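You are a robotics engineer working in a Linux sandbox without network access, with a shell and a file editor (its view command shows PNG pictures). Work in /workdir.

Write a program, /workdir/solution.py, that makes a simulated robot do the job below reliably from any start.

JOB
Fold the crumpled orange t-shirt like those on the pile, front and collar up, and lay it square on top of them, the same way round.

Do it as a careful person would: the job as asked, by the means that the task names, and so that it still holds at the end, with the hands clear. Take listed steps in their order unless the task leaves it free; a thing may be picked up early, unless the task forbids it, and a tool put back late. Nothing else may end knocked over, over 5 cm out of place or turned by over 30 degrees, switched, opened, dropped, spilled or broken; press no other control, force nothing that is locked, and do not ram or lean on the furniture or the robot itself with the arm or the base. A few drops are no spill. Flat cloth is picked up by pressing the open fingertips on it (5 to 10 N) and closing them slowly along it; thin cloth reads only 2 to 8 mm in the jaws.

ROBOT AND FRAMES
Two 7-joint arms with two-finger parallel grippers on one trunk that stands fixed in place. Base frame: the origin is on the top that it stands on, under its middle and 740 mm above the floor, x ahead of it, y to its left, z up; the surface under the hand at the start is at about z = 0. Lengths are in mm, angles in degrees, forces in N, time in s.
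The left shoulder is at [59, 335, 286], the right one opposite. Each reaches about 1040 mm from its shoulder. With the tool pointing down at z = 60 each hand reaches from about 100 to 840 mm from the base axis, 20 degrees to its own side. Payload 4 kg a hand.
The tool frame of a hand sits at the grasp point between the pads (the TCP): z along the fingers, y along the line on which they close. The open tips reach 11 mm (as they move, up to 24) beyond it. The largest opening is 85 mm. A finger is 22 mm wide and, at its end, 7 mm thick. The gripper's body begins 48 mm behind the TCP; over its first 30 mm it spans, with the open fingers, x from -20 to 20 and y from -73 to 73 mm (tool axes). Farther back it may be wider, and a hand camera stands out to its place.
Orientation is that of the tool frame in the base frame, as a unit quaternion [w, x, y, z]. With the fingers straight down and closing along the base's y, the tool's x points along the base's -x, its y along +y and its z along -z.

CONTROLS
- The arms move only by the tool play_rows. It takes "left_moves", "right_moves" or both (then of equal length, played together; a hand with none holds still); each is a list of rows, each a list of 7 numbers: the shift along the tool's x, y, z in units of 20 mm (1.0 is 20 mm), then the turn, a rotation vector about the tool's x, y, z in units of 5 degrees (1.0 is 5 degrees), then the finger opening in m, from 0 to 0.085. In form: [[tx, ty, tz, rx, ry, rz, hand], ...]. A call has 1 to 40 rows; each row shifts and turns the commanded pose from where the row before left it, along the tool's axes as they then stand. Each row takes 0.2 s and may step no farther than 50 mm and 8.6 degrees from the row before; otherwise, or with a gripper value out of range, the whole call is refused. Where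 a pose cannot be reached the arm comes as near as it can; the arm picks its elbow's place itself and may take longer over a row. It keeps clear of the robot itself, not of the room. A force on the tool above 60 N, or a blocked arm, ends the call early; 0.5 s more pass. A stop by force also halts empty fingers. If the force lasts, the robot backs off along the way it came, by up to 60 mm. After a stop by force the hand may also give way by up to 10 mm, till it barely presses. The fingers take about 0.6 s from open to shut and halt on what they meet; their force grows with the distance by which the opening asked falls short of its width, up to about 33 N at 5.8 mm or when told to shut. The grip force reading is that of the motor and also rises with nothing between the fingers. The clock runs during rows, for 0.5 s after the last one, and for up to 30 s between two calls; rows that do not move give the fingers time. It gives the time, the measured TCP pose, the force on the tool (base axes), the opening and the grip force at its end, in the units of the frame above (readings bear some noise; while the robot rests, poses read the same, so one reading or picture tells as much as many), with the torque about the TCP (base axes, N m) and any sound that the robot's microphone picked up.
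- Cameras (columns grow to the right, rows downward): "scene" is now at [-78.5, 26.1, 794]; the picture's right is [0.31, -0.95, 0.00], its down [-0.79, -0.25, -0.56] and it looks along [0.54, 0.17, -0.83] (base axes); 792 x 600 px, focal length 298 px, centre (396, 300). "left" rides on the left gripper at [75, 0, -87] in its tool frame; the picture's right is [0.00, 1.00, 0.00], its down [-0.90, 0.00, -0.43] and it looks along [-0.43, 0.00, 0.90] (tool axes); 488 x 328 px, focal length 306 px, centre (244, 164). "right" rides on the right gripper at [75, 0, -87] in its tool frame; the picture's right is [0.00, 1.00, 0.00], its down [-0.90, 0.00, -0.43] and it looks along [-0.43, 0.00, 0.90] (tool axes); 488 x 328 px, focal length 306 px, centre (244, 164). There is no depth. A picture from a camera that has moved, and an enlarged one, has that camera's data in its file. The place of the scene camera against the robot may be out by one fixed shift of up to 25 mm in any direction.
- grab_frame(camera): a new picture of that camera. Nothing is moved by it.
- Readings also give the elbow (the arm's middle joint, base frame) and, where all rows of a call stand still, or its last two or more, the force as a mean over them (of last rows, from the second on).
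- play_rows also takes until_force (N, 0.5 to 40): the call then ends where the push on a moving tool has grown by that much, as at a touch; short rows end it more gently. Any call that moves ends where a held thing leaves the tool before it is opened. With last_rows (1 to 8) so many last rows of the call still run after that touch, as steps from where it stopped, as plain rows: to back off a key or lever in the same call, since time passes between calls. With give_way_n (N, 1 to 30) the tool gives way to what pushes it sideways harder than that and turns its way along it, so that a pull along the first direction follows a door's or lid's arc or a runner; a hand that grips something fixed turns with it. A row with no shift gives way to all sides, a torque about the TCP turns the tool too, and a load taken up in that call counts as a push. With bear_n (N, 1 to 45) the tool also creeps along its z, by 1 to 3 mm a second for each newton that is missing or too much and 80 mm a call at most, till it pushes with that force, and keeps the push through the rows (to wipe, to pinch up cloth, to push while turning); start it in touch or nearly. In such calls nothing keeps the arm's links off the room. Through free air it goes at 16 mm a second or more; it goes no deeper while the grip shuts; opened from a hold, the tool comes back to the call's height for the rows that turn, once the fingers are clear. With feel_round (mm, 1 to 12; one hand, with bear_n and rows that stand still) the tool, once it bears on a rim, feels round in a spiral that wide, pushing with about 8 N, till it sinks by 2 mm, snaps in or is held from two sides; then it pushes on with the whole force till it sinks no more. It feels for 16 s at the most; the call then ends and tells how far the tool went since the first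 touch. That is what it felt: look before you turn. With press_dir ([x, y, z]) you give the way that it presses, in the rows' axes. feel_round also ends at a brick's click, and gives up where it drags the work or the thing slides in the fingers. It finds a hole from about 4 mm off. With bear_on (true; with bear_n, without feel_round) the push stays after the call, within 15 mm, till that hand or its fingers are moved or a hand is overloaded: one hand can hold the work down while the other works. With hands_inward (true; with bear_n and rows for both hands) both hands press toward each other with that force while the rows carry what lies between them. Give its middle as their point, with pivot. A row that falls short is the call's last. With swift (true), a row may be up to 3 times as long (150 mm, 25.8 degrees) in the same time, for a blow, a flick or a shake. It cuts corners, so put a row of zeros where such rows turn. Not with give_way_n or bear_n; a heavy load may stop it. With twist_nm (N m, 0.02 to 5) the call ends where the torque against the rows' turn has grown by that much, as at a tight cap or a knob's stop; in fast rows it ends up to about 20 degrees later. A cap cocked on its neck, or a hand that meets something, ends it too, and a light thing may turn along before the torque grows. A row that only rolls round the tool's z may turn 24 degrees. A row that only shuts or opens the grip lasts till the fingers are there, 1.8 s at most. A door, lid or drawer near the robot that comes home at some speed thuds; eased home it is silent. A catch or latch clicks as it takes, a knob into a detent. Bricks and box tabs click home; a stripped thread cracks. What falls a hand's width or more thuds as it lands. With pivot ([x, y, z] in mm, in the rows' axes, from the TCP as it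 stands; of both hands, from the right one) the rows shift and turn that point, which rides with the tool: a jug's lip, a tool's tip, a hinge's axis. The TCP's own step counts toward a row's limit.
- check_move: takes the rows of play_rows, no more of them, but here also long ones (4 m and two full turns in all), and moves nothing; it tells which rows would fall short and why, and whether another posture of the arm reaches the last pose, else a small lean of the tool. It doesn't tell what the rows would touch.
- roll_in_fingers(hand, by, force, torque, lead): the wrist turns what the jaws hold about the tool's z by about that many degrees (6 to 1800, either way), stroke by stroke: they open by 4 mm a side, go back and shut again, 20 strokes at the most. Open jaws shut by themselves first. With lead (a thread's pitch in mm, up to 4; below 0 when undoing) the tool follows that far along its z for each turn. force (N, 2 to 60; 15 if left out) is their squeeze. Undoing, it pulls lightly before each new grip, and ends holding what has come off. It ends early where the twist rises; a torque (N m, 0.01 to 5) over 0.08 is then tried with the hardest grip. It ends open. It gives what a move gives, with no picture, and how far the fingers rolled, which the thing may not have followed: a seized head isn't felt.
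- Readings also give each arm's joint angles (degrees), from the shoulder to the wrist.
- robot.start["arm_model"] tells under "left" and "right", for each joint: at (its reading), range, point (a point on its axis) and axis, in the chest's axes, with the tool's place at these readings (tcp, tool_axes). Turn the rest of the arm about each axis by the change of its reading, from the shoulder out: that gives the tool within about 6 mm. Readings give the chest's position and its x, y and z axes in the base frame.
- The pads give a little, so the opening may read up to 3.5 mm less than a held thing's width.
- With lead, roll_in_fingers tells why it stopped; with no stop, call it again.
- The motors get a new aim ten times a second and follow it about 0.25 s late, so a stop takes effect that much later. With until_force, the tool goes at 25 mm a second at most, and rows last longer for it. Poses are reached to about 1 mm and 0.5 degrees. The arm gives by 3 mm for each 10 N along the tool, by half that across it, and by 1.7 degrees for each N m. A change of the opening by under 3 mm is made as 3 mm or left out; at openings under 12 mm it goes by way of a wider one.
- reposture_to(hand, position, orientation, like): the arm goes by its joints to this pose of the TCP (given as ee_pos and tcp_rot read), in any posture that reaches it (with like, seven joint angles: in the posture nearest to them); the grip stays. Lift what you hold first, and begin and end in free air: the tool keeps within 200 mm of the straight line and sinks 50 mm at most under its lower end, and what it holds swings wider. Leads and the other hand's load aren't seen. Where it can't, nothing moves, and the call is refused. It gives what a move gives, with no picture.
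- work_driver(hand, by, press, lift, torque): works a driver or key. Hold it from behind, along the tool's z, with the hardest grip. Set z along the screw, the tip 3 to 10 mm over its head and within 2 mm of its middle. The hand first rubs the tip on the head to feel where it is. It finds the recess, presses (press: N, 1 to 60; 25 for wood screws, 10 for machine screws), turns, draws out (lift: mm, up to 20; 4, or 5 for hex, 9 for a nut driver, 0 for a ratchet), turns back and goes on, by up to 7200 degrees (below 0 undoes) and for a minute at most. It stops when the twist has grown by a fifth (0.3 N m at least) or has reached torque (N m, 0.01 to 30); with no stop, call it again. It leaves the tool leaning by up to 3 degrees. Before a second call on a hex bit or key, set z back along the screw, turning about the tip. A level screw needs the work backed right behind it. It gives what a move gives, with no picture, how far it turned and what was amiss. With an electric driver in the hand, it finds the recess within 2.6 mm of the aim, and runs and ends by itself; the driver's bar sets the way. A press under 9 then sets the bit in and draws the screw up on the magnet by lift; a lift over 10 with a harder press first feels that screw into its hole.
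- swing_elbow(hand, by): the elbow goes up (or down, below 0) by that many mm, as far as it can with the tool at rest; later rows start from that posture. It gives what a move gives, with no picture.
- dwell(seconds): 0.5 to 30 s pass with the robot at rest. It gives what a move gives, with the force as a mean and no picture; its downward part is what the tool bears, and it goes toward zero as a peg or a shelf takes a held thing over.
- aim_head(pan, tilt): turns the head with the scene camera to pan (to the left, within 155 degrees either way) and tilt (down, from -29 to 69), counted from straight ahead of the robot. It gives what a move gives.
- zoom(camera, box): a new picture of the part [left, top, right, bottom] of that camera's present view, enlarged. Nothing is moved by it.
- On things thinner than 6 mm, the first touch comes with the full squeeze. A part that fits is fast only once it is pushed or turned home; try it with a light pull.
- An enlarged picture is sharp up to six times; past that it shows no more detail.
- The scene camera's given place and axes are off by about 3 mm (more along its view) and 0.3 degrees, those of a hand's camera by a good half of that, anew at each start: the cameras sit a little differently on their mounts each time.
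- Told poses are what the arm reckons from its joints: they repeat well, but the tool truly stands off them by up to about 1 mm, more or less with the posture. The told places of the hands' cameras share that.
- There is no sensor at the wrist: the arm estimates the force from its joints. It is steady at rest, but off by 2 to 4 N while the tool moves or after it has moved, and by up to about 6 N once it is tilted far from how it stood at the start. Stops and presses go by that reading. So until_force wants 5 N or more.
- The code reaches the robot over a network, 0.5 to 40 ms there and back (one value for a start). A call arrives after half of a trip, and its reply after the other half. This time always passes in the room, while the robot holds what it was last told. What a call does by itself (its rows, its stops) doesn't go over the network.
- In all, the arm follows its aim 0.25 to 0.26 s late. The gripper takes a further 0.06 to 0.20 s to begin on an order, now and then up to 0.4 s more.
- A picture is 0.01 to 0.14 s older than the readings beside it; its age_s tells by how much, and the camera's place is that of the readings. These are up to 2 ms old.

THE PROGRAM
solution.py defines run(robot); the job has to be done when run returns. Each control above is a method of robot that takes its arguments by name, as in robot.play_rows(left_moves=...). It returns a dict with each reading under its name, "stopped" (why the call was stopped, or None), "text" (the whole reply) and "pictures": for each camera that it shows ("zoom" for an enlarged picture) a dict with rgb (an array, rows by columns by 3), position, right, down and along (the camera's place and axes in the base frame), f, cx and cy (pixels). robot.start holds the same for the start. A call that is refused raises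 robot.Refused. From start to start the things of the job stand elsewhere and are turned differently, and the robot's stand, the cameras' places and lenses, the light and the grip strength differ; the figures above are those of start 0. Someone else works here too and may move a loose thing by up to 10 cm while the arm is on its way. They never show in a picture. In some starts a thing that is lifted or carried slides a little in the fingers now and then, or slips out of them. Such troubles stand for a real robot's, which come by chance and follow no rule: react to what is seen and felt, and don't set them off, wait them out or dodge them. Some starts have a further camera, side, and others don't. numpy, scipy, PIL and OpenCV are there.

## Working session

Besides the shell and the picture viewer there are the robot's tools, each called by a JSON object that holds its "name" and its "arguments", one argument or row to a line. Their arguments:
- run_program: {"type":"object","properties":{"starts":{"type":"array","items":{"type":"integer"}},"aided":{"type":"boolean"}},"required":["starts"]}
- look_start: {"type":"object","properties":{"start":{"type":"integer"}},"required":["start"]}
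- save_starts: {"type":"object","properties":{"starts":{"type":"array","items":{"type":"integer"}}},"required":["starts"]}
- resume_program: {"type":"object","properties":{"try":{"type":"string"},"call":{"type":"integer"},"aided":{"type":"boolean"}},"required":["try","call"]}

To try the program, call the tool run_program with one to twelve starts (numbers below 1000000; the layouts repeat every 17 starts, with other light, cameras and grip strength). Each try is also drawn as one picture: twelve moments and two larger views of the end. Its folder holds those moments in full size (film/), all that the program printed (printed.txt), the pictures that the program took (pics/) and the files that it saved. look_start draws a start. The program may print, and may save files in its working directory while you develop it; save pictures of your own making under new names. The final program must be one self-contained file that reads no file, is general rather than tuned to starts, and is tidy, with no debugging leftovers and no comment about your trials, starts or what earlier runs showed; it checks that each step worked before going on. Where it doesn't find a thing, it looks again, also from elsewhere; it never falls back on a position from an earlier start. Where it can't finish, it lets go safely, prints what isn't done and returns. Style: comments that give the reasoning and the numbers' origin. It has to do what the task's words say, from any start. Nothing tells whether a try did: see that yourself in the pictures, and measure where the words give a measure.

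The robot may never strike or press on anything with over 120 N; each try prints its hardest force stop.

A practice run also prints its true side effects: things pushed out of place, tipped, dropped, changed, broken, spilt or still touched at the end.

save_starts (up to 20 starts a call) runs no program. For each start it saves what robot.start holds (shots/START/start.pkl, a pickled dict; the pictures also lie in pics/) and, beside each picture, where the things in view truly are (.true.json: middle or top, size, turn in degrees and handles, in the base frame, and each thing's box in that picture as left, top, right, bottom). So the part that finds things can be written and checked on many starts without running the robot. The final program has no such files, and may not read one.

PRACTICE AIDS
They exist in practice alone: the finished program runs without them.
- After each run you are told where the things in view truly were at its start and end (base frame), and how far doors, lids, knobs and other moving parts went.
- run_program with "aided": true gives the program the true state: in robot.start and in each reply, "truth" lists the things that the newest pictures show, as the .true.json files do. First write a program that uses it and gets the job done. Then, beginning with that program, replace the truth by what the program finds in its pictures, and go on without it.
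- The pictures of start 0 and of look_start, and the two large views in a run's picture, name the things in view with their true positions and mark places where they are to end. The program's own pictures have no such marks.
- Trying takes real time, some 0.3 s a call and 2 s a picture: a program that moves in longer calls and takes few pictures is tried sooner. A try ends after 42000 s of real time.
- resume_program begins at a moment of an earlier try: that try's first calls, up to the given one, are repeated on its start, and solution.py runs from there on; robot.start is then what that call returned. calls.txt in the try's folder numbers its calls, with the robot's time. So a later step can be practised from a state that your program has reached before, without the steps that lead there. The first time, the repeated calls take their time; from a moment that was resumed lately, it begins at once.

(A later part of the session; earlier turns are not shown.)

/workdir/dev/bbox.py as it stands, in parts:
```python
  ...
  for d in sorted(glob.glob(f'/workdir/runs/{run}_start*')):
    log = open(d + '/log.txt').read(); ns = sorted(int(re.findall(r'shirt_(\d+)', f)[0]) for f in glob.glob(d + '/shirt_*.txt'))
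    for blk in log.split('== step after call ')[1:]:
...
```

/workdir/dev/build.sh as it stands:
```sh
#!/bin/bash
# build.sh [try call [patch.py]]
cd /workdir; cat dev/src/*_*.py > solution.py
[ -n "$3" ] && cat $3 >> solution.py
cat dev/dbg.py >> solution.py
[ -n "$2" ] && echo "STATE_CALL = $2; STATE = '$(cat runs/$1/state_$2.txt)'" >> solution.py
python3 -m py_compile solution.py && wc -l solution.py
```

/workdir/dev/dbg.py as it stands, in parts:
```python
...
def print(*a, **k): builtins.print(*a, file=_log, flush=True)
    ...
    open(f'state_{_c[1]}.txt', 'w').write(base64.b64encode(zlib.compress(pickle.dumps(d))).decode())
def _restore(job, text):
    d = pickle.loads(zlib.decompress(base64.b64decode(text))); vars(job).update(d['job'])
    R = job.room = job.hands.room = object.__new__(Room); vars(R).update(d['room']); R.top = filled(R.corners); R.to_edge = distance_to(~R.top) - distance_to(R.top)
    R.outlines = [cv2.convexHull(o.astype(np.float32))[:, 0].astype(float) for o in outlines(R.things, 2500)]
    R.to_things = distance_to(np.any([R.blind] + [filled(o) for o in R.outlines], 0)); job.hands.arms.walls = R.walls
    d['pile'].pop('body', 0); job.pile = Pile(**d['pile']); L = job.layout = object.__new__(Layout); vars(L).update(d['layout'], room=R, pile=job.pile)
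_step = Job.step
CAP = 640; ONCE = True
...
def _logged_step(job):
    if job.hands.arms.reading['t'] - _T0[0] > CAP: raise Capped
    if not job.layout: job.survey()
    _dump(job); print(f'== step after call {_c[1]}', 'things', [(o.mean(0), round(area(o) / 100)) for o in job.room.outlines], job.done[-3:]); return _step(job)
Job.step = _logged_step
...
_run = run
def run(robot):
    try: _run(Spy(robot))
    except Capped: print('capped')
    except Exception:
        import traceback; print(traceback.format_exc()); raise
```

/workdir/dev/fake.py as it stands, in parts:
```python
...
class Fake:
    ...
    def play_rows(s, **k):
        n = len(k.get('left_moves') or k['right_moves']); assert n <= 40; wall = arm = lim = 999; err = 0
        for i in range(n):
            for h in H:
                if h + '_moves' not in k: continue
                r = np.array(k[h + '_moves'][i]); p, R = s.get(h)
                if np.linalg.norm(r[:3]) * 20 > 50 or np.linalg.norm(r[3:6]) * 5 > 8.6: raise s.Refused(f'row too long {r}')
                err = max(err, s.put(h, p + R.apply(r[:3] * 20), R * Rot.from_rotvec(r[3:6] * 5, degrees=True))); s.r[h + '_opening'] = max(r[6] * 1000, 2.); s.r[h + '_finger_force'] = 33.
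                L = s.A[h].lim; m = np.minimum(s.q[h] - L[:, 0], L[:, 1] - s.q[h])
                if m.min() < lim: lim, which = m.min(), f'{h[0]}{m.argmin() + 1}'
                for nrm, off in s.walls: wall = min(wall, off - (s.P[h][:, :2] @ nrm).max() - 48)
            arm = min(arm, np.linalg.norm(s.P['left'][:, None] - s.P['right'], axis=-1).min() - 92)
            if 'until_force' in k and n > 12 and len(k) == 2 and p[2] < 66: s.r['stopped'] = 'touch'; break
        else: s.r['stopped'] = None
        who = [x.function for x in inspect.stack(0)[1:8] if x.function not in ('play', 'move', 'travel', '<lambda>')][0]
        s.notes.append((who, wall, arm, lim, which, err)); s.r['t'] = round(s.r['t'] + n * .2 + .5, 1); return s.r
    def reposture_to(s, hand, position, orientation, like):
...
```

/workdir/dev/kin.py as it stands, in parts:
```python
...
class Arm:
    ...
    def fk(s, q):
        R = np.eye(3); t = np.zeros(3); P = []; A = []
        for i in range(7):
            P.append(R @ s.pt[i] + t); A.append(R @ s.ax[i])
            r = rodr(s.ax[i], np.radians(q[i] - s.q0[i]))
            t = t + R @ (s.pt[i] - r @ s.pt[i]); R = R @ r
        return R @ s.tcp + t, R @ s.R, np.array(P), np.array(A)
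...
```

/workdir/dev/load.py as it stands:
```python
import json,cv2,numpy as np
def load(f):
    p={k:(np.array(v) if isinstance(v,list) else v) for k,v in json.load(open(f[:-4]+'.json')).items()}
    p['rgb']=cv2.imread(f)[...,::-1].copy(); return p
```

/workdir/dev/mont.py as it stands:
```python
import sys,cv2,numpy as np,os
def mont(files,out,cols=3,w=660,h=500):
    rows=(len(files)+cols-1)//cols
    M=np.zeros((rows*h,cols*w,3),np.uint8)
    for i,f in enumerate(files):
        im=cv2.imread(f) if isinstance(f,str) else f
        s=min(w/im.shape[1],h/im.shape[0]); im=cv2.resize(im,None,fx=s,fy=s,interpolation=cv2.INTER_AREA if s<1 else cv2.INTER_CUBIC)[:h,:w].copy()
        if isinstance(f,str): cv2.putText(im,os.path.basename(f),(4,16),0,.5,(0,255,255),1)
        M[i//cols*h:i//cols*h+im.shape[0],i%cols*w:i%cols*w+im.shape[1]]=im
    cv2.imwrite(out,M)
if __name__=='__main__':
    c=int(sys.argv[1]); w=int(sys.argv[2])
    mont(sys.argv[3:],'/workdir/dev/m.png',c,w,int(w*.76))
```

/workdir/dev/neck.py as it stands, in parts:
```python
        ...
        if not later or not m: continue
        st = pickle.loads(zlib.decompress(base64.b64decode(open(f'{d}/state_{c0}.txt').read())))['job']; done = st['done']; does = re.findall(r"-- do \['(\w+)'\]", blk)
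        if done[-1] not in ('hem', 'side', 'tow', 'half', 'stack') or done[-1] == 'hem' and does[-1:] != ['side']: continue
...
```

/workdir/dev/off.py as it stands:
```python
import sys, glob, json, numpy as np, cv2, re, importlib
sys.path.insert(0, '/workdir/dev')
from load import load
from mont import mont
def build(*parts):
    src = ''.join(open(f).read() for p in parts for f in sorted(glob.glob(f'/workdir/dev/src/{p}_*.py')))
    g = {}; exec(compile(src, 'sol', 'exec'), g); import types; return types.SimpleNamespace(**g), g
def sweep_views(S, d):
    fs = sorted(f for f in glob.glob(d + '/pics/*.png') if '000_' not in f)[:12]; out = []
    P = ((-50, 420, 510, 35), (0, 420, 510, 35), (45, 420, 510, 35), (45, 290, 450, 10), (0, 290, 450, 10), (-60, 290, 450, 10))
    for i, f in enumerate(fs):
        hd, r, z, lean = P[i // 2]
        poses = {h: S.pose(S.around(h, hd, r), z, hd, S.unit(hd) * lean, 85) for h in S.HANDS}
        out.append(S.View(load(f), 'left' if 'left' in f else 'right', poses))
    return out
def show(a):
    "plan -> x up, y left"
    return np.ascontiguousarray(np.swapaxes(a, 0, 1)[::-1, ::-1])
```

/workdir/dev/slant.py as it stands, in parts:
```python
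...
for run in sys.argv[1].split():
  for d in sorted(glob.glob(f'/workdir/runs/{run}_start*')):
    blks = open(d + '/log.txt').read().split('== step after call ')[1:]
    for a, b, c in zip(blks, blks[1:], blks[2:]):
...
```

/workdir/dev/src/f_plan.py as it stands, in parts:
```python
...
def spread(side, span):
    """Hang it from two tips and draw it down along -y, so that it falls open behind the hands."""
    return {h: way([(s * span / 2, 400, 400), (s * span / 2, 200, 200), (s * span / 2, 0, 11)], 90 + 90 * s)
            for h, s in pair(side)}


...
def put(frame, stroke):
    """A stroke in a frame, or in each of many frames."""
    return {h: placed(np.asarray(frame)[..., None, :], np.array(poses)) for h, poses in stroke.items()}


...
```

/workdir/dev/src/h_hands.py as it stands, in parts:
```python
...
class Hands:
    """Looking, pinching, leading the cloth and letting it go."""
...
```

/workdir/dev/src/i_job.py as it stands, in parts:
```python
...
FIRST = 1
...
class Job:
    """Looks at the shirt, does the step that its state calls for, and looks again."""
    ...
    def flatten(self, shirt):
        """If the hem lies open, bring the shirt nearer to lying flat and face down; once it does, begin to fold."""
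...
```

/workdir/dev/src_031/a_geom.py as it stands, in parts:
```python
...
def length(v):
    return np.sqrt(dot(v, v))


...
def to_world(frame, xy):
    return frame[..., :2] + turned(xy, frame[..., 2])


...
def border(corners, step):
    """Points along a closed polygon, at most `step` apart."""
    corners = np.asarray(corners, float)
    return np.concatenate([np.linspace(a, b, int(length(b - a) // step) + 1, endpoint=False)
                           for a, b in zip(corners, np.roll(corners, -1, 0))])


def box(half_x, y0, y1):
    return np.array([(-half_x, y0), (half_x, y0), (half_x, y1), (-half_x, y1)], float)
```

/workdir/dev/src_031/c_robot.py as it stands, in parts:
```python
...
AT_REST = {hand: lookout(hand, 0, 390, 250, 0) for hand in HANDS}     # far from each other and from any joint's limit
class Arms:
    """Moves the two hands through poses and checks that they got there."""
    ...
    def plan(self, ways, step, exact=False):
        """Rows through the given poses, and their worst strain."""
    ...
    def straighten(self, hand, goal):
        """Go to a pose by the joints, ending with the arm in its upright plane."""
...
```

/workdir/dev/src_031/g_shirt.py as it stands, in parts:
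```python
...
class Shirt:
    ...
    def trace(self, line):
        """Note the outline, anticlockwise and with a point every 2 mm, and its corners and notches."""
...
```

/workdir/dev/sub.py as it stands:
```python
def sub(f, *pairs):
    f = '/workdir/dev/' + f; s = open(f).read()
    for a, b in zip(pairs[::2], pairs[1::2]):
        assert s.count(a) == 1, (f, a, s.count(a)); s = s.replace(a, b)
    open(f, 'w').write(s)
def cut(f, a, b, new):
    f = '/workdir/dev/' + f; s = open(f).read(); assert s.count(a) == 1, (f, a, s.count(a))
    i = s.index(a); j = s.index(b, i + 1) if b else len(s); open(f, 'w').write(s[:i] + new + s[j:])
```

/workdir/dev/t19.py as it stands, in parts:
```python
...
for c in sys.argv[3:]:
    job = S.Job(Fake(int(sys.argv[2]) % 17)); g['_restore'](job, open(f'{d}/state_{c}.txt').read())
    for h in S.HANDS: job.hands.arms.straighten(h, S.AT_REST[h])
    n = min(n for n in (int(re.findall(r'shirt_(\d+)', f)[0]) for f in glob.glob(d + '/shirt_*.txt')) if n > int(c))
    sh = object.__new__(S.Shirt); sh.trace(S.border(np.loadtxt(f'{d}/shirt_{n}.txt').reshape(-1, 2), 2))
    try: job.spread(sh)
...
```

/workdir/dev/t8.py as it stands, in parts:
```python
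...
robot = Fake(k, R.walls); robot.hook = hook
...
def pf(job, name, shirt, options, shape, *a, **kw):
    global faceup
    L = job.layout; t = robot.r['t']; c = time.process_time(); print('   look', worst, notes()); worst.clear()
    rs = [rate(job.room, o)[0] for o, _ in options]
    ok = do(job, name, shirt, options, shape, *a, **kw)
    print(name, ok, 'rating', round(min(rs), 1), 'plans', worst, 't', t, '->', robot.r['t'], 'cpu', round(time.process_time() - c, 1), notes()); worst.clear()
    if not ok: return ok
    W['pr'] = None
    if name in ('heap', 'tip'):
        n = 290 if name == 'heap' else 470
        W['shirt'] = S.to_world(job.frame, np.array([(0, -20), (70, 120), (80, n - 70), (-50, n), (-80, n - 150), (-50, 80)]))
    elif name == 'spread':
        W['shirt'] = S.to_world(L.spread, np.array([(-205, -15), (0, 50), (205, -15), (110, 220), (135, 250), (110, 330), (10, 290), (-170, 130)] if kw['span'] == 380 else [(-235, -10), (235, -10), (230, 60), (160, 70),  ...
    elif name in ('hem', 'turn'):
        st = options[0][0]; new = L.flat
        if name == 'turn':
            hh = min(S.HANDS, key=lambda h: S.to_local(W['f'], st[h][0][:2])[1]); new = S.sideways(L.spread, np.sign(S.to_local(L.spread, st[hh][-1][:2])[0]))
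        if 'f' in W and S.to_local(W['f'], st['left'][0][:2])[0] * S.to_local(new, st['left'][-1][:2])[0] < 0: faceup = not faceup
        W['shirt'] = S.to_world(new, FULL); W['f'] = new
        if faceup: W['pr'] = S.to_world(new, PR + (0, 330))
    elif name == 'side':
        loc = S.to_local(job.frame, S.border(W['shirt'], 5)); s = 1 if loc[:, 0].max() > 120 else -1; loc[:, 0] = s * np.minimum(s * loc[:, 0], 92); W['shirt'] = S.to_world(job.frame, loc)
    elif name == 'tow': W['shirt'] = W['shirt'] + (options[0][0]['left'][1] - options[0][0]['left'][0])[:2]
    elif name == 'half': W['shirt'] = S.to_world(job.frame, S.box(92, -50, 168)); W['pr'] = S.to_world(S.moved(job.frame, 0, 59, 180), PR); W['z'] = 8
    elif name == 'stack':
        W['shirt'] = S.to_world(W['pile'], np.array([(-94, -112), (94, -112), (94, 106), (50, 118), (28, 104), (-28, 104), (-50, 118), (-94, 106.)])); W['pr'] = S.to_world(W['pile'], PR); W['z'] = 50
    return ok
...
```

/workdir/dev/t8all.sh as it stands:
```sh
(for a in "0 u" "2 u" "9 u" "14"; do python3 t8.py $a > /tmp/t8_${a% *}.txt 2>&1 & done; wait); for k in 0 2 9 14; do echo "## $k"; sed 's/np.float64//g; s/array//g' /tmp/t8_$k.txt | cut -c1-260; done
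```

```bash
cd /workdir/dev; cat > t20.py <<'E'
"""t20.py 'runs' [B]: replay logged hem and spread steps on the kinematic robot; clearances and wander"""
from off import *
from fake import Fake
import zlib, base64, pickle, os
S, g = build('[a-i]'); np.set_printoptions(precision=0, suppress=True, linewidth=250)
dbg = open('dbg.py').read(); g.update(zlib=zlib, base64=base64, pickle=pickle); exec(dbg[dbg.index('def _restore'):dbg.index('_step = Job')], g)
S.Hands.aim = lambda self, hand, grip, shirt: grip
rp = Fake.reposture_to; wander = []
def repost(s, hand, position, orientation, like):
    if job.hands.holding: wander.append(round(max(S.length(s.A[hand].fk(q)[0] - position) for q in np.linspace(s.q[hand], like, 9))))
    return rp(s, hand, position, orientation, like)
Fake.reposture_to = repost; count = 0
for run in sys.argv[1].split():
  for d in sorted(glob.glob(f'/workdir/runs/{run}_start*')):
    k = int(d.split('start')[1]) % 17
    if (k in (2, 9, 11)) != (len(sys.argv) > 2): continue
    for blk in open(d + '/log.txt').read().split('== step after call ')[1:]:
        c = int(blk.split()[0]); does = re.findall(r"-- do \['(\w+)'\]", blk)
        if does[-1:] not in (['hem'], ['spread']): continue
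        R = Fake(k); job = S.Job(R); g['_restore'](job, open(f'{d}/state_{c}.txt').read()); R.walls = job.room.walls
        for h in S.HANDS: job.hands.arms.straighten(h, S.AT_REST[h])
        n = min(n for n in (int(re.findall(r'shirt_(\d+)', f)[0]) for f in glob.glob(d + '/shirt_*.txt')) if n > c)
        sh = object.__new__(S.Shirt); sh.trace(S.border(np.loadtxt(f'{d}/shirt_{n}.txt').reshape(-1, 2), 2)); sh.shows_print = bool(re.search(r'   hem .* print', blk)); e = ''; wander.clear()
        try: job.flatten(sh) or job.spread(sh)
        except S.Trouble as t: e = t
        N = [x for x in R.notes if x[0] in ('carry', 'lead', 'release', 'stretch')]; count += 1
        if not N: print(d[-12:], c, does[-1], e); continue
        m = [min(x[i] for x in N) for i in (1, 2, 3)]; err = max(x[5] for x in N)
        if m[0] < 25 or m[1] < 25 or m[2] < 3 or err > 3 or e or wander or max(abs(R.q[h][2]) for h in S.HANDS) > 35: print(d[-12:], c, does[-1], 'wall, arm, lim', np.array(m), 'err', round(err), *R.q.values(), wander, e, flush=True)
print(count)
E
(timeout 500 python3 t20.py "028 031" B > /tmp/b.txt 2>&1 &); timeout 500 python3 t20.py "028 031"; sleep 20; cat /tmp/b.txt
```

```text
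/028_start47 106 hem wall, arm, lim [189.  56.   8.] err 0 [ 90.  22.  27. 130. -20.  43. -12.] [ 11.  36. -42. 110.  33.  46.  74.] [] 
/028_start47 303 hem wall, arm, lim [188.  71.   8.] err 0 [ 85.  21.  22. 130. -17.  42. -17.] [  8.  38. -47. 110.  37.  48.  72.] [] 
/028_start49 109 hem wall, arm, lim [188.  47.   8.] err 0 [ 91.  22.  29. 130. -21.  43. -12.] [ 15.  34. -35. 110.  28.  44.  80.] [] 
/028_start50 92 hem wall, arm, lim [116.  48.   6.] err 0 [ 88.  26.  36. 128. -30.  51.   4.] [ 39.  29.  -1. 112.   0.  40. -74.] [] 
/028_start65 280 hem wall, arm, lim [173.  47.   8.] err 0 [ 90.  22.  19. 128. -18.  43. -21.] [  9.  31. -41. 119.  32.  41.  74.] [] 
031_start158 90 hem wall, arm, lim [184.  91.   8.] err 0 [  64.   21.   -5.  128.   -4.   41. -161.] [ 10.  36. -41. 110.  33.  46.  77.] [] 
82
028_start113 75 hem wall, arm, lim [66. 37.  7.] err 0 [ 81.  23.  40. 132. -14.  37. -21.] [ 42.  56.   1.  54.  -1.  70. 129.] [] 
028_start128 87 hem wall, arm, lim [87. 50.  4.] err 0 [ 82.  20.  38. 137. -18.  40. -24.] [ 48.  54.  -2.  58.   2.  68. 126.] [] 
028_start130 80 hem wall, arm, lim [69. 45.  7.] err 0 [ 81.  23.  41. 132. -15.  37. -20.] [ 40.  56.  -4.  54.   4.  70. 127.] [] 
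028_start130 263 hem wall, arm, lim [73. 56.  7.] err 0 [ 80.  22.  39. 132. -13.  37. -22.] [ 47.  56.  14.  55. -13.  70. 135.] [] 
/028_start94 96 spread no free way for the hands
/028_start94 101 spread no free way for the hands
/028_start94 155 spread wall, arm, lim [10. 51.  8.] err 0 [  2.  37. -65. 134.  39.  56.  39.] [  29.   41.   -6.   89.   20.   38. -157.] [] 
/028_start94 168 spread no free way for the hands
/028_start94 180 hem no free way for the hands
/028_start96 93 hem wall, arm, lim [70. 48. 10.] err 0 [ 78.  22.  36. 132. -11.  37. -24.] [ 39.  57.  -7.  54.   6.  70. 125.] [] 
031_start164 80 hem wall, arm, lim [70. 36.  7.] err 0 [ 82.  23.  41. 132. -15.  37. -20.] [ 44.  56.   6.  54.  -5.  70. 131.] [] 
031_start164 96 hem wall, arm, lim [69. 54. 10.] err 0 [ 79.  22.  38. 132. -12.  37. -21.] [ 38.  57. -10.  53.   9.  70. 123.] [] 
031_start164 129 hem wall, arm, lim [70. 44. 10.] err 0 [ 79.  22.  37. 132. -12.  37. -23.] [ 37.  57. -13.  53.  11.  71. 123.] [] 
61
```

```bash
cd /workdir/dev; cat > t21.py <<'E'
src = open('t20.py').read()
src = src.replace("if does[-1:] not in", "if not (d.endswith(sys.argv[3]) and c == int(sys.argv[4])) or does[-1:] not in")
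src = src.replace("Fake.reposture_to = repost", """put = Fake.put
def pt(s, h, p, R):
    e = put(s, h, p, R)
    if 'job' in globals() and job.hands.holding and h == 'right': print(p, s.q[h], s.q['left'], np.array(s.r['left_ee_pos']))
    return e
Fake.put = pt; plan = S.Arms.plan
def pl(self, *a, **k): r = plan(self, *a, **k); print('plan', r[1]); return r
S.Arms.plan = pl
Fake.reposture_to = repost""")
exec(src)
E
python3 t21.py 031 B 164 129 | head -70; cat kin.py
```

```text
plan 0.22806883201645525
[ 160. -108.   26.] [  85.   33.    2.  143.   56.   15. -169.] [ 60.  68.   0.  42.   2.  71. 150.] [ 405. -256.   25.]
[ 162. -105.   27.] [  84.   33.    2.  142.   55.   16. -168.] [ 60.  68.   0.  43.   2.  70. 150.] [ 407. -254.   25.]
[ 163. -102.   27.] [  83.   33.    1.  141.   55.   16. -167.] [ 60.  67.  -0.  43.   2.  70. 150.] [ 408. -251.   26.]
[165. -99.  28.] [  82.   33.   -0.  141.   54.   17. -166.] [ 59.  67.  -0.  44.   2.  70. 150.] [ 410. -248.   26.]
[167. -96.  28.] [  81.   33.   -1.  140.   54.   17. -165.] [ 59.  67.  -0.  45.   2.  69. 151.] [ 412. -245.   26.]
[168. -94.  28.] [  81.   33.   -1.  140.   53.   18. -165.] [ 59.  67.  -0.  45.   2.  69. 151.] [ 413. -242.   26.]
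[170. -91.  28.] [  80.   33.   -2.  139.   53.   18. -164.] [ 59.  66.  -0.  46.   2.  69. 151.] [ 415. -240.   26.]
[170. -91.  28.] [  80.   33.   -2.  139.   53.   18. -164.] [ 59.  66.  -0.  46.   2.  69. 151.] [ 415. -240.   26.]
plan 4.515262276518844
plan 0.4315100836135457
[170. -88.  68.] [  69.   29.  -17.  132.   38.   37. -150.] [ 59.  64.  -0.  44.   2.  73. 151.] [ 415. -240.   67.]
[170. -88. 107.] [  66.   24.  -21.  128.   31.   47. -142.] [ 59.  61.  -0.  41.   2.  78. 151.] [ 415. -240.  108.]
[ 172. -107.  133.] [  60.   19.  -24.  128.   27.   50. -132.] [ 58.  59.   1.  42.   0.  79. 147.] [ 424. -234.  134.]
[ 176. -129.  155.] [  52.   14.  -26.  129.   21.   52. -118.] [ 56.  56.   1.  44.  -1.  78. 141.] [ 434. -227.  155.]
[ 180. -150.  174.] [  43.    9.  -27.  129.   14.   56. -102.] [ 55.  53.   2.  46.  -3.  76. 136.] [ 443. -221.  174.]
[ 184. -172.  194.] [ 35.   5. -25. 127.   7.  61. -84.] [ 54.  52.   3.  46.  -5.  77. 131.] [ 453. -214.  194.]
[ 190. -196.  214.] [ 27.   3. -21. 125.   2.  67. -67.] [ 53.  51.   4.  44.  -7.  79. 124.] [ 461. -208.  214.]
[ 199. -220.  234.] [ 20.   2. -16. 122.  -1.  73. -53.] [ 53.  50.   6.  42.  -8.  83. 117.] [ 467. -201.  235.]
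[ 210. -246.  256.] [ 14.   3. -10. 118.  -3.  81. -41.] [ 53.  49.   7.  40.  -9.  85. 110.] [ 468. -194.  257.]
[ 221. -271.  276.] [  9.   5.  -6. 114.  -2.  88. -34.] [ 53.  47.   9.  40.  -9.  86. 103.] [ 468. -188.  279.]
[ 231. -295.  297.] [  6.   6.  -4. 110.  -1.  94. -30.] [55. 44. 11. 42. -9. 86. 96.] [ 468. -181.  300.]
[ 242. -317.  319.] [  4.   7.  -2. 105.   1.  98. -25.] [57. 42. 13. 44. -8. 85. 88.] [ 464. -175.  322.]
[ 257. -338.  344.] [  1.   6.  -0. 101.   3. 102. -18.] [59. 40. 15. 44. -8. 87. 80.] [ 454. -171.  346.]
[ 271. -358.  369.] [ -1.   4.   1.  96.   4. 104. -11.] [60. 38. 17. 41. -9. 90. 72.] [ 443. -167.  371.]
[ 285. -377.  394.] [ -3.   1.   2.  92.   5. 104.  -3.] [ 61.  36.  18.  42. -10.  91.  64.] [ 431. -163.  395.]
[ 298. -396.  418.] [ -6.  -1.   5.  88.   4. 104.   6.] [ 61.  33.  19.  43. -12.  91.  58.] [ 421. -159.  418.]
[ 311. -413.  437.] [ -9.  -1.   8.  85.   2. 104.  16.] [ 62.  30.  20.  45. -14.  91.  51.] [ 410. -156.  436.]
[ 324. -426.  450.] [-11.  -1.  11.  81.  -2. 104.  27.] [ 62.  29.  20.  44. -16.  92.  44.] [ 396. -155.  449.]
[ 338. -431.  450.] [-12.   1.  12.  80.  -4. 104.  36.] [ 62.  30.  20.  43. -18.  94.  38.] [ 380. -159.  449.]
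[ 352. -436.  450.] [-13.   3.  13.  78.  -6. 104.  45.] [ 63.  30.  21.  43. -19.  95.  31.] [ 364. -164.  449.]
[ 366. -441.  450.] [-14.   5.  14.  76.  -8. 104.  54.] [ 65.  29.  21.  44. -20.  96.  24.] [ 348. -168.  449.]
[ 379. -446.  450.] [-17.   6.  14.  75. -11. 104.  63.] [ 67.  28.  22.  46. -20.  95.  18.] [ 332. -172.  449.]
[ 391. -449.  449.] [-19.   7.  15.  74. -14. 103.  72.] [ 69.  28.  23.  47. -20.  94.  12.] [ 317. -176.  449.]
[ 401. -451.  449.] [-20.   8.  14.  74. -17. 102.  80.] [ 72.  27.  24.  48. -20.  94.   5.] [ 302. -182.  449.]
[ 409. -447.  449.] [-21.   7.  14.  75. -18. 100.  87.] [ 74.  27.  25.  48. -20.  94.  -1.] [ 288. -190.  449.]
[ 416. -441.  449.] [-21.   6.  13.  76. -19.  97.  94.] [ 76.  28.  25.  47. -20.  94.  -7.] [ 275. -199.  449.]
[ 424. -434.  449.] [-21.   6.  12.  77. -19.  96. 101.] [ 78.  28.  26.  47. -20.  94. -13.] [ 261. -208.  449.]
[ 432. -428.  449.] [-20.   7.  11.  76. -20.  96. 107.] [ 80.  29.  27.  46. -21.  94. -19.] [ 247. -218.  449.]
[ 440. -421.  449.] [-20.   8.  10.  75. -20.  96. 113.] [ 82.  30.  27.  45. -21.  94. -26.] [ 233. -228.  449.]
[ 444. -411.  449.] [-19.   8.   8.  75. -19.  96. 119.] [ 83.  31.  28.  42. -22.  95. -32.] [ 223. -240.  449.]
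[ 446. -400.  449.] [-19.   7.   7.  76. -19.  94. 125.] [ 84.  32.  29.  41. -23.  94. -38.] [ 214. -251.  449.]
[ 447. -388.  449.] [-18.   6.   6.  77. -19.  92. 132.] [ 85.  32.  29.  42. -24.  93. -43.] [ 205. -263.  449.]
[ 448. -378.  448.] [-18.   4.   5.  80. -20.  89. 139.] [ 86.  31.  29.  44. -25.  89. -47.] [ 198. -273.  448.]
[ 449. -367.  448.] [-18.   3.   4.  82. -20.  87. 145.] [ 85.  32.  29.  44. -29.  88. -52.] [ 190. -284.  448.]
[ 451. -356.  448.] [-17.   2.   3.  83. -21.  85. 151.] [ 83.  33.  28.  43. -33.  89. -56.] [ 183. -295.  448.]
[ 455. -356.  448.] [-17.   2.   3.  83. -21.  85. 151.] [ 83.  33.  28.  43. -33.  88. -56.] [ 180. -295.  448.]
[ 458. -357.  448.] [-17.   3.   3.  82. -21.  85. 151.] [ 84.  32.  28.  44. -33.  88. -57.] [ 176. -294.  448.]
plan 0.6862607693078425
[ 462. -336.  427.] [-14.   3.   0.  85. -18.  82. 149.] [ 85.  30.  29.  50. -30.  86. -55.] [ 179. -275.  427.]
[ 467. -315.  406.] [-11.   4.  -2.  87. -15.  79. 147.] [ 87.  29.  29.  56. -28.  84. -53.] [ 182. -255.  406.]
[ 471. -294.  385.] [ -8.   5.  -4.  89. -12.  76. 145.] [ 88.  28.  30.  61. -26.  82. -52.] [ 185. -236.  385.]
[ 475. -274.  364.] [ -5.   7.  -6.  90.  -9.  73. 142.] [ 89.  27.  30.  66. -24.  80. -51.] [ 189. -216.  364.]
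[ 479. -253.  343.] [ -2.  10.  -8.  90.  -6.  71. 139.] [ 90.  26.  31.  71. -22.  79. -50.] [ 192. -197.  343.]
[ 483. -232.  322.] [  2.  12.  -9.  90.  -3.  70. 137.] [ 91.  25.  31.  75. -20.  77. -50.] [ 195. -177.  322.]
[ 487. -211.  301.] [  5.  16. -11.  90.  -1.  69. 134.] [ 92.  25.  32.  79. -19.  75. -49.] [ 198. -158.  301.]
[ 491. -191.  280.] [  8.  19. -11.  89.   2.  68. 132.] [ 92.  25.  32.  83. -17.  73. -49.] [ 201. -138.  280.]
[ 496. -170.  259.] [ 11.  23. -12.  88.   4.  68. 131.] [ 93.  25.  32.  87. -16.  70. -48.] [ 205. -119.  259.]
[ 500. -149.  238.] [ 14.  27. -12.  86.   6.  68. 130.] [ 93.  25.  33.  91. -14.  68. -48.] [ 208. -100.  238.]
[ 503. -128.  217.] [ 16.  29. -13.  86.   7.  66. 128.] [ 93.  24.  33.  97. -14.  63. -46.] [211. -79. 217.]
[ 507. -108.  196.] [ 18.  32. -13.  85.   7.  64. 127.] [ 92.  23.  33. 103. -15.  58. -44.] [215. -58. 196.]
[511. -87. 175.] [ 20.  35. -13.  84.   8.  62. 126.] [ 90.  23.  33. 108. -15.  54. -42.] [219. -37. 175.]
[514. -66. 154.] [ 22.  38. -13.  83.   9.  60. 126.] [ 89.  23.  32. 113. -16.  49. -39.] [223. -16. 154.]
[518. -45. 133.] [ 24.  41. -13.  81.  10.  59. 125.] [ 87.  23.  31. 117. -17.  44. -35.] [226.   5. 133.]
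[522. -25. 112.] [ 26.  44. -13.  79.  11.  58. 125.] [ 84.  24.  30. 122. -19.  39. -31.] [230.  26. 112.]
[525.  -4.  91.] [ 28.  48. -13.  77.  11.  57. 125.] [ 81.  26.  29. 125. -20.  35. -28.] [234.  47.  91.]
[529.  17.  70.] [ 30.  51. -13.  74.  12.  57. 125.] [ 80.  29.  29. 126. -21.  33. -26.] [237.  67.  70.]
[533.  39.  50.] [ 32.  55. -13.  70.  12.  57. 124.] [ 77.  32.  28. 128. -21.  30. -24.] [241.  88.  50.]
[537.  63.  33.] [ 34.  58. -12.  65.  12.  58. 124.] [ 74.  35.  26. 131. -22.  26. -21.] [245. 111.  33.]
[538.  67.  33.] [ 34.  59. -12.  64.  12.  58. 124.] [ 73.  34.  26. 131. -22.  25. -20.] [246. 115.  33.]
import numpy as np
from scipy.spatial.transform import Rotation as Rot
def rodr(a, t):
    K = np.array([[0, -a[2], a[1]], [a[2], 0, -a[0]], [-a[1], a[0], 0]])
    return np.eye(3) + np.sin(t) * K + (1 - np.cos(t)) * K @ K
class Arm:
    def __init__(s, start, h):
        m = start['arm_model'][h]; c = np.array(start['chest position'])
        s.q0 = np.array(m['at']); s.lim = np.array(m['range'])
        s.pt = np.array(m['point']) + c; s.ax = np.array(m['axis']); s.ax /= np.linalg.norm(s.ax, axis=1)[:, None]
        s.tcp = np.array(m['tcp']) + c; s.R = np.array(m['tool_axes']).T
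    def fk(s, q):
        R = np.eye(3); t = np.zeros(3); P = []; A = []
        for i in range(7):
            P.append(R @ s.pt[i] + t); A.append(R @ s.ax[i])
            r = rodr(s.ax[i], np.radians(q[i] - s.q0[i]))
            t = t + R @ (s.pt[i] - r @ s.pt[i]); R = R @ r
        return R @ s.tcp + t, R @ s.R, np.array(P), np.array(A)
    def ik(s, p, Q, q, it=60, pull=0.3):
        q = np.array(q, float)
        for k in range(it):
            x, R, P, A = s.fk(q)
            e = np.r_[(p - x) / 300, Rot.from_matrix(Q @ R.T).as_rotvec()]
            J = np.vstack([np.cross(A, x - P).T / 300, A.T])
            Ji = J.T @ np.linalg.inv(J @ J.T + 1e-3 * np.eye(6))
            g = np.zeros(7); g[2] = -np.radians(q[2]) * pull
            d = Ji @ e + (np.eye(7) - Ji @ J) @ g * (k < it - 10)
            d *= min(1, .3 / (np.abs(d).max() + 1e-9))
            q = np.clip(q + np.degrees(d), s.lim[:, 0], s.lim[:, 1])
        x, R, P, A = s.fk(q)
        return q, np.linalg.norm(p - x), np.degrees(Rot.from_matrix(Q @ R.T).magnitude()), PTraceback (most recent call last):
  File "/workdir/dev/t21.py", line 12, in <module>
    exec(src)
    ~~~~^^^^^
  File "<string>", line 37, in <module>
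BrokenPipeError: [Errno 32] Broken pipe
Exception ignored on flushing sys.stdout:
BrokenPipeError: [Errno 32] Broken pipe
```

```bash
cd /workdir/dev; cat > t22.py <<'E'
"""t22.py 'runs': least true clearance of the logged postures from the walls"""
from off import *
from kin import Arm
import zlib, base64, pickle
np.set_printoptions(precision=0, suppress=True, linewidth=250)
st = pickle.load(open('/workdir/shots/0/start.pkl', 'rb')); A = [Arm(st, h) for h in ('left', 'right')]
for run in sys.argv[1].split():
  for d in sorted(glob.glob(f'/workdir/runs/{run}_start*')):
    fs = glob.glob(d + '/state_*.txt')
    if not fs: continue
    walls = pickle.loads(zlib.decompress(base64.b64decode(open(fs[0]).read())))['room']['walls']; out = []; last = None
    for l in open(d + '/log.txt'):
        qs = [np.array(q.split(','), float) for q in re.findall(r'q\[([^\]]*)\]', l)]
        if len(qs) != 2: continue
        for i, (a, q) in enumerate(zip(A, qs)):
          for u in (np.linspace(last[i], q, 5) if abs(q[2]) > 55 and last else [q]):
            p, R, P, _ = a.fk(u); pts = np.array([P[3], p - 310 * R[:, 2]])
            for n, off in walls: g = off - pts[:, :2] @ n - 48; out.append((round(g.min()), l.split()[0], l.split('] ')[1].split()[0], 'ew'[g.argmin()], int(q[2])))
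        last = qs
    print(d[-12:], [(np.round(n, 2).tolist(), int(o)) for n, o in walls], sorted(out)[:3], 'weird', min([o for o in out if abs(o[4]) > 55], default=''))
E
python3 t22.py "028 031"
```

```text
028_start104 [([1.0, 0.0], 661), ([-0.0, -1.0], 911)] [(36, '#66', 'release7', 'w', -15), (36, '#67', 'straighten0', 'w', 1), (48, '#46', 'straighten0', 'w', 2)] weird 
028_start111 [([1.0, 0.0], 609), ([-0.0, -1.0], 859)] [(53, '#126', 'pinch4', 'w', 0), (54, '#123', 'straighten0', 'w', -1), (56, '#122', 'approach10', 'w', 26)] weird (68, '#217', 'look_at16', 'w', -98)
028_start113 [([1.0, 0.0], 657), ([-0.0, -1.0], 903)] [(17, '#89', 'lead20', 'w', -76), (32, '#69', 'pinch4', 'w', -10), (35, '#63', 'release7', 'w', -7)] weird (17, '#89', 'lead20', 'w', -76)
028_start128 [([1.0, 0.0], 609), ([-0.0, -1.0], 855)] [(40, '#89', 'look_at12', 'w', -76), (48, '#89', 'look_at12', 'w', -76), (50, '#125', 'approach10', 'w', 32)] weird (40, '#89', 'look_at12', 'w', -76)
028_start130 [([1.0, 0.0], 661), ([-0.0, -1.0], 903)] [(31, '#275', 'lead20', 'w', -76), (36, '#160', 'lead13', 'w', -5), (37, '#205', 'release7', 'w', -10)] weird (31, '#275', 'lead20', 'w', -76)
/028_start47 [([0.71, 0.71], 1148), ([-0.71, 0.71], 411)] [(78, '#96', 'look_at10', 'w', 5), (79, '#290', 'look_at11', 'w', -13), (106, '#4', 'sweep13', 'e', -28)] weird 
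/028_start49 [([0.71, 0.71], 1152), ([-0.71, 0.71], 403)] [(69, '#247', 'look_at12', 'w', -10), (72, '#96', 'look_at10', 'w', -15), (79, '#70', 'look_at12', 'w', -5)] weird 
/028_start50 [([0.7, 0.71], 1154), ([-0.71, 0.7], 409)] [(88, '#66', 'look_at12', 'w', -17), (90, '#281', 'look_at10', 'w', -16), (99, '#4', 'sweep13', 'e', -28)] weird 
/028_start65 [([0.71, 0.71], 1104), ([-0.71, 0.71], 407)] [(98, '#4', 'sweep13', 'e', -30), (109, '#58', 'pinch4', 'w', 0), (110, '#254', 'look_at10', 'e', -22)] weird 
/028_start94 [([1.0, 0.0], 609), ([-0.0, -1.0], 855)] [(7, '#285', 'straighten0', 'w', 2), (7, '#288', 'pinch4', 'w', 2), (8, '#284', 'approach13', 'w', 37)] weird (109, '#311', 'look_at16', 'w', 56)
/028_start96 [([1.0, 0.0], 661), ([-0.0, -1.0], 907)] [(33, '#132', 'pinch4', 'w', -1), (36, '#128', 'approach13', 'w', 34), (37, '#129', 'straighten0', 'w', 0)] weird 
031_start153 [([0.71, 0.71], 1152), ([-0.71, 0.71], 411)] [(79, '#84', 'look_at10', 'w', -22), (83, '#85', 'straighten0', 'w', 0), (102, '#4', 'sweep13', 'e', -30)] weird (217, '#184', 'look_at15', 'e', 58)
031_start154 [([0.71, 0.71], 1156), ([-0.71, 0.71], 407)] [(76, '#69', 'look_at12', 'w', -15), (76, '#82', 'look_at10', 'w', -19), (80, '#83', 'straighten0', 'w', 0)] weird 
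031_start155 [([1.0, 0.0], 661), ([-0.0, -1.0], 907)] [(38, '#152', 'lead13', 'w', -2), (48, '#44', 'pinch4', 'w', -8), (53, '#110', 'pinch4', 'w', 0)] weird 
031_start156 [([0.71, 0.71], 1156), ([-0.71, 0.71], 407)] [(79, '#110', 'look_at10', 'w', -7), (98, '#4', 'sweep13', 'e', -30), (123, '#99', 'approach11', 'w', 10)] weird 
031_start157 [([0.71, 0.71], 1148), ([-0.71, 0.71], 411)] [(75, '#82', 'straighten0', 'w', 0), (77, '#69', 'look_at10', 'w', -13), (86, '#81', 'look_at11', 'w', -26)] weird 
031_start158 [([0.71, 0.71], 1152), ([-0.71, 0.71], 411)] [(77, '#77', 'look_at10', 'w', -14), (79, '#64', 'look_at12', 'w', -2), (100, '#76', 'release7', 'w', -2)] weird 
031_start162 [([1.0, 0.0], 613), ([-0.0, -1.0], 855)] [(50, '#212', 'approach12', 'w', 58), (58, '#156', 'approach11', 'w', -2), (58, '#157', 'straighten0', 'w', -2)] weird (50, '#212', 'approach12', 'w', 58)
031_start164 [([1.0, 0.0], 661), ([-0.0, -1.0], 907)] [(22, '#129', 'release7', 'w', -2), (22, '#143', 'lead20', 'w', -79), (36, '#66', 'release7', 'w', -11)] weird (22, '#143', 'lead20', 'w', -79)
031_start166 [([0.71, 0.71], 1152), ([-0.71, 0.71], 407)] [(79, '#88', 'look_at10', 'w', -17), (96, '#4', 'sweep13', 'e', -28), (124, '#19', 'sweep9', 'e', -36)] weird 
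031_start167 [([0.71, 0.71], 1104), ([-0.71, 0.71], 411)] [(88, '#81', 'look_at10', 'w', 2), (106, '#4', 'sweep13', 'e', -28), (124, '#7', 'sweep9', 'e', -6)] weird (279, '#93', 'look_at15', 'e', 60)
031_start168 [([0.71, 0.71], 1148), ([-0.71, 0.71], 407)] [(99, '#4', 'sweep13', 'e', -32), (125, '#19', 'sweep9', 'e', -40), (125, '#22', 'straighten0', 'e', -6)] weird 
031_start169 [([0.71, 0.71], 1152), ([-0.71, 0.71], 407)] [(72, '#62', 'look_at10', 'w', -10), (99, '#4', 'sweep13', 'e', -31), (125, '#19', 'sweep9', 'e', -40)] weird 
```

```bash
cd /workdir/dev; python3 - <<'E'
from sub import *
sub('t8.py', "np.minimum(s * loc[:, 0], 92)", "np.minimum(s * loc[:, 0], 88 + 7 * s)", "S.to_world(job.frame, S.box(92, -50, 168))", "S.to_world(job.frame, S.box(90, -50, 168))")
sub('dbg.py', "def run(robot):\n", "def run(robot):\n    global FIRST\n    FIRST = 1 - 2 * (int(robot.start['pictures']['left']['rgb'].astype(int).sum()) % 2); print('FIRST', FIRST)\n")
E
timeout 560 ./t8all.sh | grep -v look; ./build.sh
```

```text
## 0
{'frame': ([656., 484.,  46.]), 'size': ([199., 235.]), 'top': (35.0), 'body': ([185., 223.])} {'shift': ([0., 0.]), 'side': 1, 'flat': ([245.,  19., 326.]), 'drags': {'left': ([336., 565., 194.]), 'right': ([189.,  19., 306.])}, 'spread': ([175., 306., 250.])
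heap True rating 0.4 plans [0.0, 0.4, 0.2] t 49.7 -> 68.6 cpu 0.5  wall 178(approach) arm 176(approach) lim 14(carryl6) err 0 repost 0
tip True rating 0.4 plans [0.0, 0.6, 0.2] t 74.7 -> 95.5 cpu 0.5  wall 170(release) arm 121(approach) lim 13(carryl6) err 0 repost 1
spread True rating 0.5 plans [0.0, 0.0, 0.4] t 97.6 -> 113.5 cpu 1.0  wall 120(release) arm 153(approach) lim 9(releasel4) err 0 repost 0
spread True rating 1.0 plans [0.0, 0.1, 0.4] t 119.0 -> 140.0 cpu 1.0  wall 80(approach) arm 181(approach) lim 6(pinchl4) err 0 repost 1
hem False rating 113.5 plans [] t 142.5 -> 142.5 cpu 0.0 
hem True rating 1.9 plans [0.0, 0.7, 0.9] t 142.5 -> 162.8 cpu 0.7  wall 104(approach) arm 74(lead) lim 11(leadl4) err 0 repost 1
hem True rating 4.5 plans [1.3, 0.6, 0.9] t 169.1 -> 196.5 cpu 0.7  wall 190(carry) arm 56(pinch) lim 9(leadl4) err 0 repost 1
side True rating 0.0 plans [0.0, 0.0] t 208.8 -> 228.1 cpu 0.6  wall 193(approach) arm 203(approach) lim 21(approachl6) err 0 repost 2
side True rating 0.9 plans [0.0, 0.3] t 230.4 -> 246.5 cpu 0.4  wall 177(approach) arm 130(approach) lim 10(pinchl4) err 0 repost 1
tow True rating 2.6 plans [24.1, 0.3, 0.9] t 248.8 -> 266.9 cpu 0.5  wall 189(approach) arm 31(release) lim 15(approachl6) err 0 repost 1
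half True rating 5.6 plans [2.9, 1.4] t 276.1 -> 294.0 cpu 0.5  wall 186(approach) arm 69(pinch) lim 8(releaser4) err 0 repost 1
stack True rating 5.9 plans [46.2, 2.3, 0.4, 0.3, 2.6] t 305.4 -> 329.4 cpu 0.7  wall 192(approach) arm 70(pinch) lim 11(pinchl4) err 0 repost 1
## 2
{'frame': ([ 131., -553.,  -89.]), 'size': ([200., 236.]), 'top': (33.90317590935367), 'body': ([186., 224.])} {'shift': ([  0., 160.]), 'side': -1, 'flat': ([399., 110., 170.]), 'drags': {'left': ([406.,  89., 184.]), 'right': ([ 455., -429.,   10.])}, 'sprea
heap True rating 0.5 plans [0.0, 1.3, 0.1] t 40.2 -> 62.9 cpu 0.6  wall 121(approach) arm 150(approach) lim 10(pinchr4) err 0 repost 1
tip True rating 0.2 plans [0.2, 0.7, 0.2] t 65.8 -> 81.5 cpu 0.4  wall 116(approach) arm 228(approach) lim 11(carryr6) err 0 repost 0
spread True rating 2.1 plans [0.0, 1.6, 0.3] t 84.4 -> 112.8 cpu 1.0  wall 37(release) arm 112(carry) lim 9(carryr6) err 0 repost 3
spread True rating 1.6 plans [0.4, 0.5, 1.3] t 115.5 -> 144.8 cpu 1.0  wall 34(release) arm 51(pinch) lim 7(releasel4) err 0 repost 2
hem False rating 48.5 plans [] t 147.5 -> 147.5 cpu 0.0 
hem True rating 1.5 plans [0.0, 0.9, 0.8] t 147.5 -> 164.4 cpu 0.5  wall 89(release) arm 52(carry) lim 10(releasel4) err 0 repost 0
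hem True rating 2.8 plans [4.7, 0.7, 1.8, 0.7] t 167.1 -> 194.7 cpu 0.9  wall 70(release) arm 49(carry) lim 10(releasel4) err 0 repost 2
side True rating 3.5 plans [0.3, 2.2] t 200.6 -> 211.4 cpu 0.5  wall 90(approach) arm 94(approach) lim 5(pinchr4) err 0 repost 0
side True rating 0.1 plans [0.0, 0.0] t 219.5 -> 237.0 cpu 0.6  wall 56(pinch) arm 208(approach) lim 18(releaser4) err 0 repost 1
half True rating 1.0 plans [1.7, 0.1] t 239.3 -> 254.5 cpu 0.6  wall 93(approach) arm 38(pinch) lim 15(releasel4) err 0 repost 1
stack True rating 1.4 plans [0.9, 0.3, 0.0, 0.8] t 278.7 -> 303.0 cpu 0.8  wall 76(lead) arm 45(release) lim 17(releaser4) err 0 repost 1
## 9
{'frame': ([  80., -502.,  -89.]), 'size': ([202., 238.]), 'top': (31.62854065925677), 'body': ([188., 226.])} {'shift': ([  0., 200.]), 'side': -1, 'flat': ([329., 145., 176.]), 'drags': {'left': ([406.,  96., 184.]), 'right': ([ 441., -429.,   10.])}, 'sprea
heap True rating 0.6 plans [0.4, 1.0, 0.7] t 46.7 -> 71.3 cpu 0.7  wall 85(approach) arm 128(approach) lim 13(carryr6) err 0 repost 1
tip True rating 0.2 plans [0.1, 1.0, 0.1] t 80.2 -> 98.9 cpu 0.4  wall 121(approach) arm 259(carry) lim 11(carryr6) err 0 repost 1
spread True rating 3.9 plans [0.0, 3.0, 0.6] t 104.8 -> 130.2 cpu 1.0  wall 32(release) arm 91(carry) lim 9(carryr6) err 0 repost 2
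spread True rating 7.1 plans [3.0, 1.7, 5.4] t 132.9 -> 162.0 cpu 1.0  wall 26(pinch) arm 49(pinch) lim 6(releasel4) err 0 repost 2
hem False rating 24.9 plans [] t 171.1 -> 171.1 cpu 0.0 
hem True rating 3.8 plans [0.0, 3.7, 1.5] t 171.1 -> 188.2 cpu 0.6  wall 103(lead) arm 58(carry) lim 4(releasel4) err 0 repost 0
hem True rating 4.7 plans [7.5, 0.9, 3.6, 1.4] t 192.8 -> 217.6 cpu 0.7  wall 87(release) arm 35(approach) lim 3(pinchl7) err 0 repost 1
side True rating 5.0 plans [0.4, 3.2] t 234.0 -> 251.6 cpu 0.6  wall 95(approach) arm 55(approach) lim 5(pinchr4) err 0 repost 2
side True rating 0.1 plans [0.0, 0.1] t 254.1 -> 270.6 cpu 0.4  wall 51(pinch) arm 147(approach) lim 14(releaser4) err 0 repost 1
half True rating 1.3 plans [7.2, 7.2, 7.2, 7.2, 7.2, 12.6, 7.2, 7.2, 7.2, 0.3] t 273.1 -> 290.0 cpu 1.0  wall 129(release) arm 18(approach) lim 4(releasel4) err 0 repost 1
stack True rating 2.2 plans [0.9, 0.2, 0.1, 1.6] t 312.9 -> 338.7 cpu 0.6  wall 46(lead) arm 22(release) lim 13(leadl4) err 0 repost 2
## 14
{'frame': ([619., 448.,  46.]), 'size': ([198., 235.]), 'top': (35.0), 'body': ([184., 223.])} {'shift': ([0., 0.]), 'side': 1, 'flat': ([245.,  19., 326.]), 'drags': {'left': ([266., 530., 204.]), 'right': ([154., -16., 306.])}, 'spread': ([196., 285., 236.])
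heap True rating 0.4 plans [0.0, 0.3, 0.2] t 49.5 -> 68.2 cpu 0.6  wall 152(release) arm 146(approach) lim 13(carryl6) err 0 repost 0
tip True rating 0.4 plans [0.0, 0.7, 0.2] t 71.3 -> 86.4 cpu 0.4  wall 152(release) arm 117(approach) lim 13(carryl6) err 0 repost 0
spread True rating 0.5 plans [0.0, 0.2, 0.4] t 88.5 -> 104.8 cpu 0.9  wall 153(pinch) arm 126(release) lim 9(releasel4) err 0 repost 0
spread True rating 0.5 plans [0.0, 0.1, 0.1] t 110.3 -> 128.3 cpu 0.8  wall 141(approach) arm 128(release) lim 12(pinchl4) err 0 repost 0
hem False rating 94.4 plans [] t 131.0 -> 131.0 cpu 0.0 
hem True rating 1.9 plans [0.0, 0.7, 0.9] t 131.0 -> 151.9 cpu 0.6  wall 128(approach) arm 74(lead) lim 10(leadl4) err 0 repost 1
side True rating 0.0 plans [0.0, 0.0] t 158.2 -> 171.7 cpu 0.5  wall 207(approach) arm 181(approach) lim 20(approachl6) err 0 repost 0
side True rating 0.9 plans [0.0, 0.3] t 174.0 -> 187.1 cpu 0.6  wall 171(approach) arm 136(approach) lim 9(pinchl4) err 0 repost 0
tow True rating 2.6 plans [24.1, 0.3, 0.9] t 192.4 -> 213.5 cpu 0.7  wall 185(approach) arm 31(release) lim 15(approachl6) err 0 repost 2
half True rating 5.6 plans [2.9, 1.4] t 222.7 -> 240.6 cpu 0.6  wall 187(approach) arm 69(pinch) lim 8(releaser4) err 0 repost 1
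stack True rating 5.4 plans [39.0, 2.3, 0.4, 0.3, 0.2] t 251.8 -> 275.6 cpu 0.7  wall 194(lead) arm 70(pinch) lim 11(pinchl4) err 0 repost 1
1856 solution.py
```

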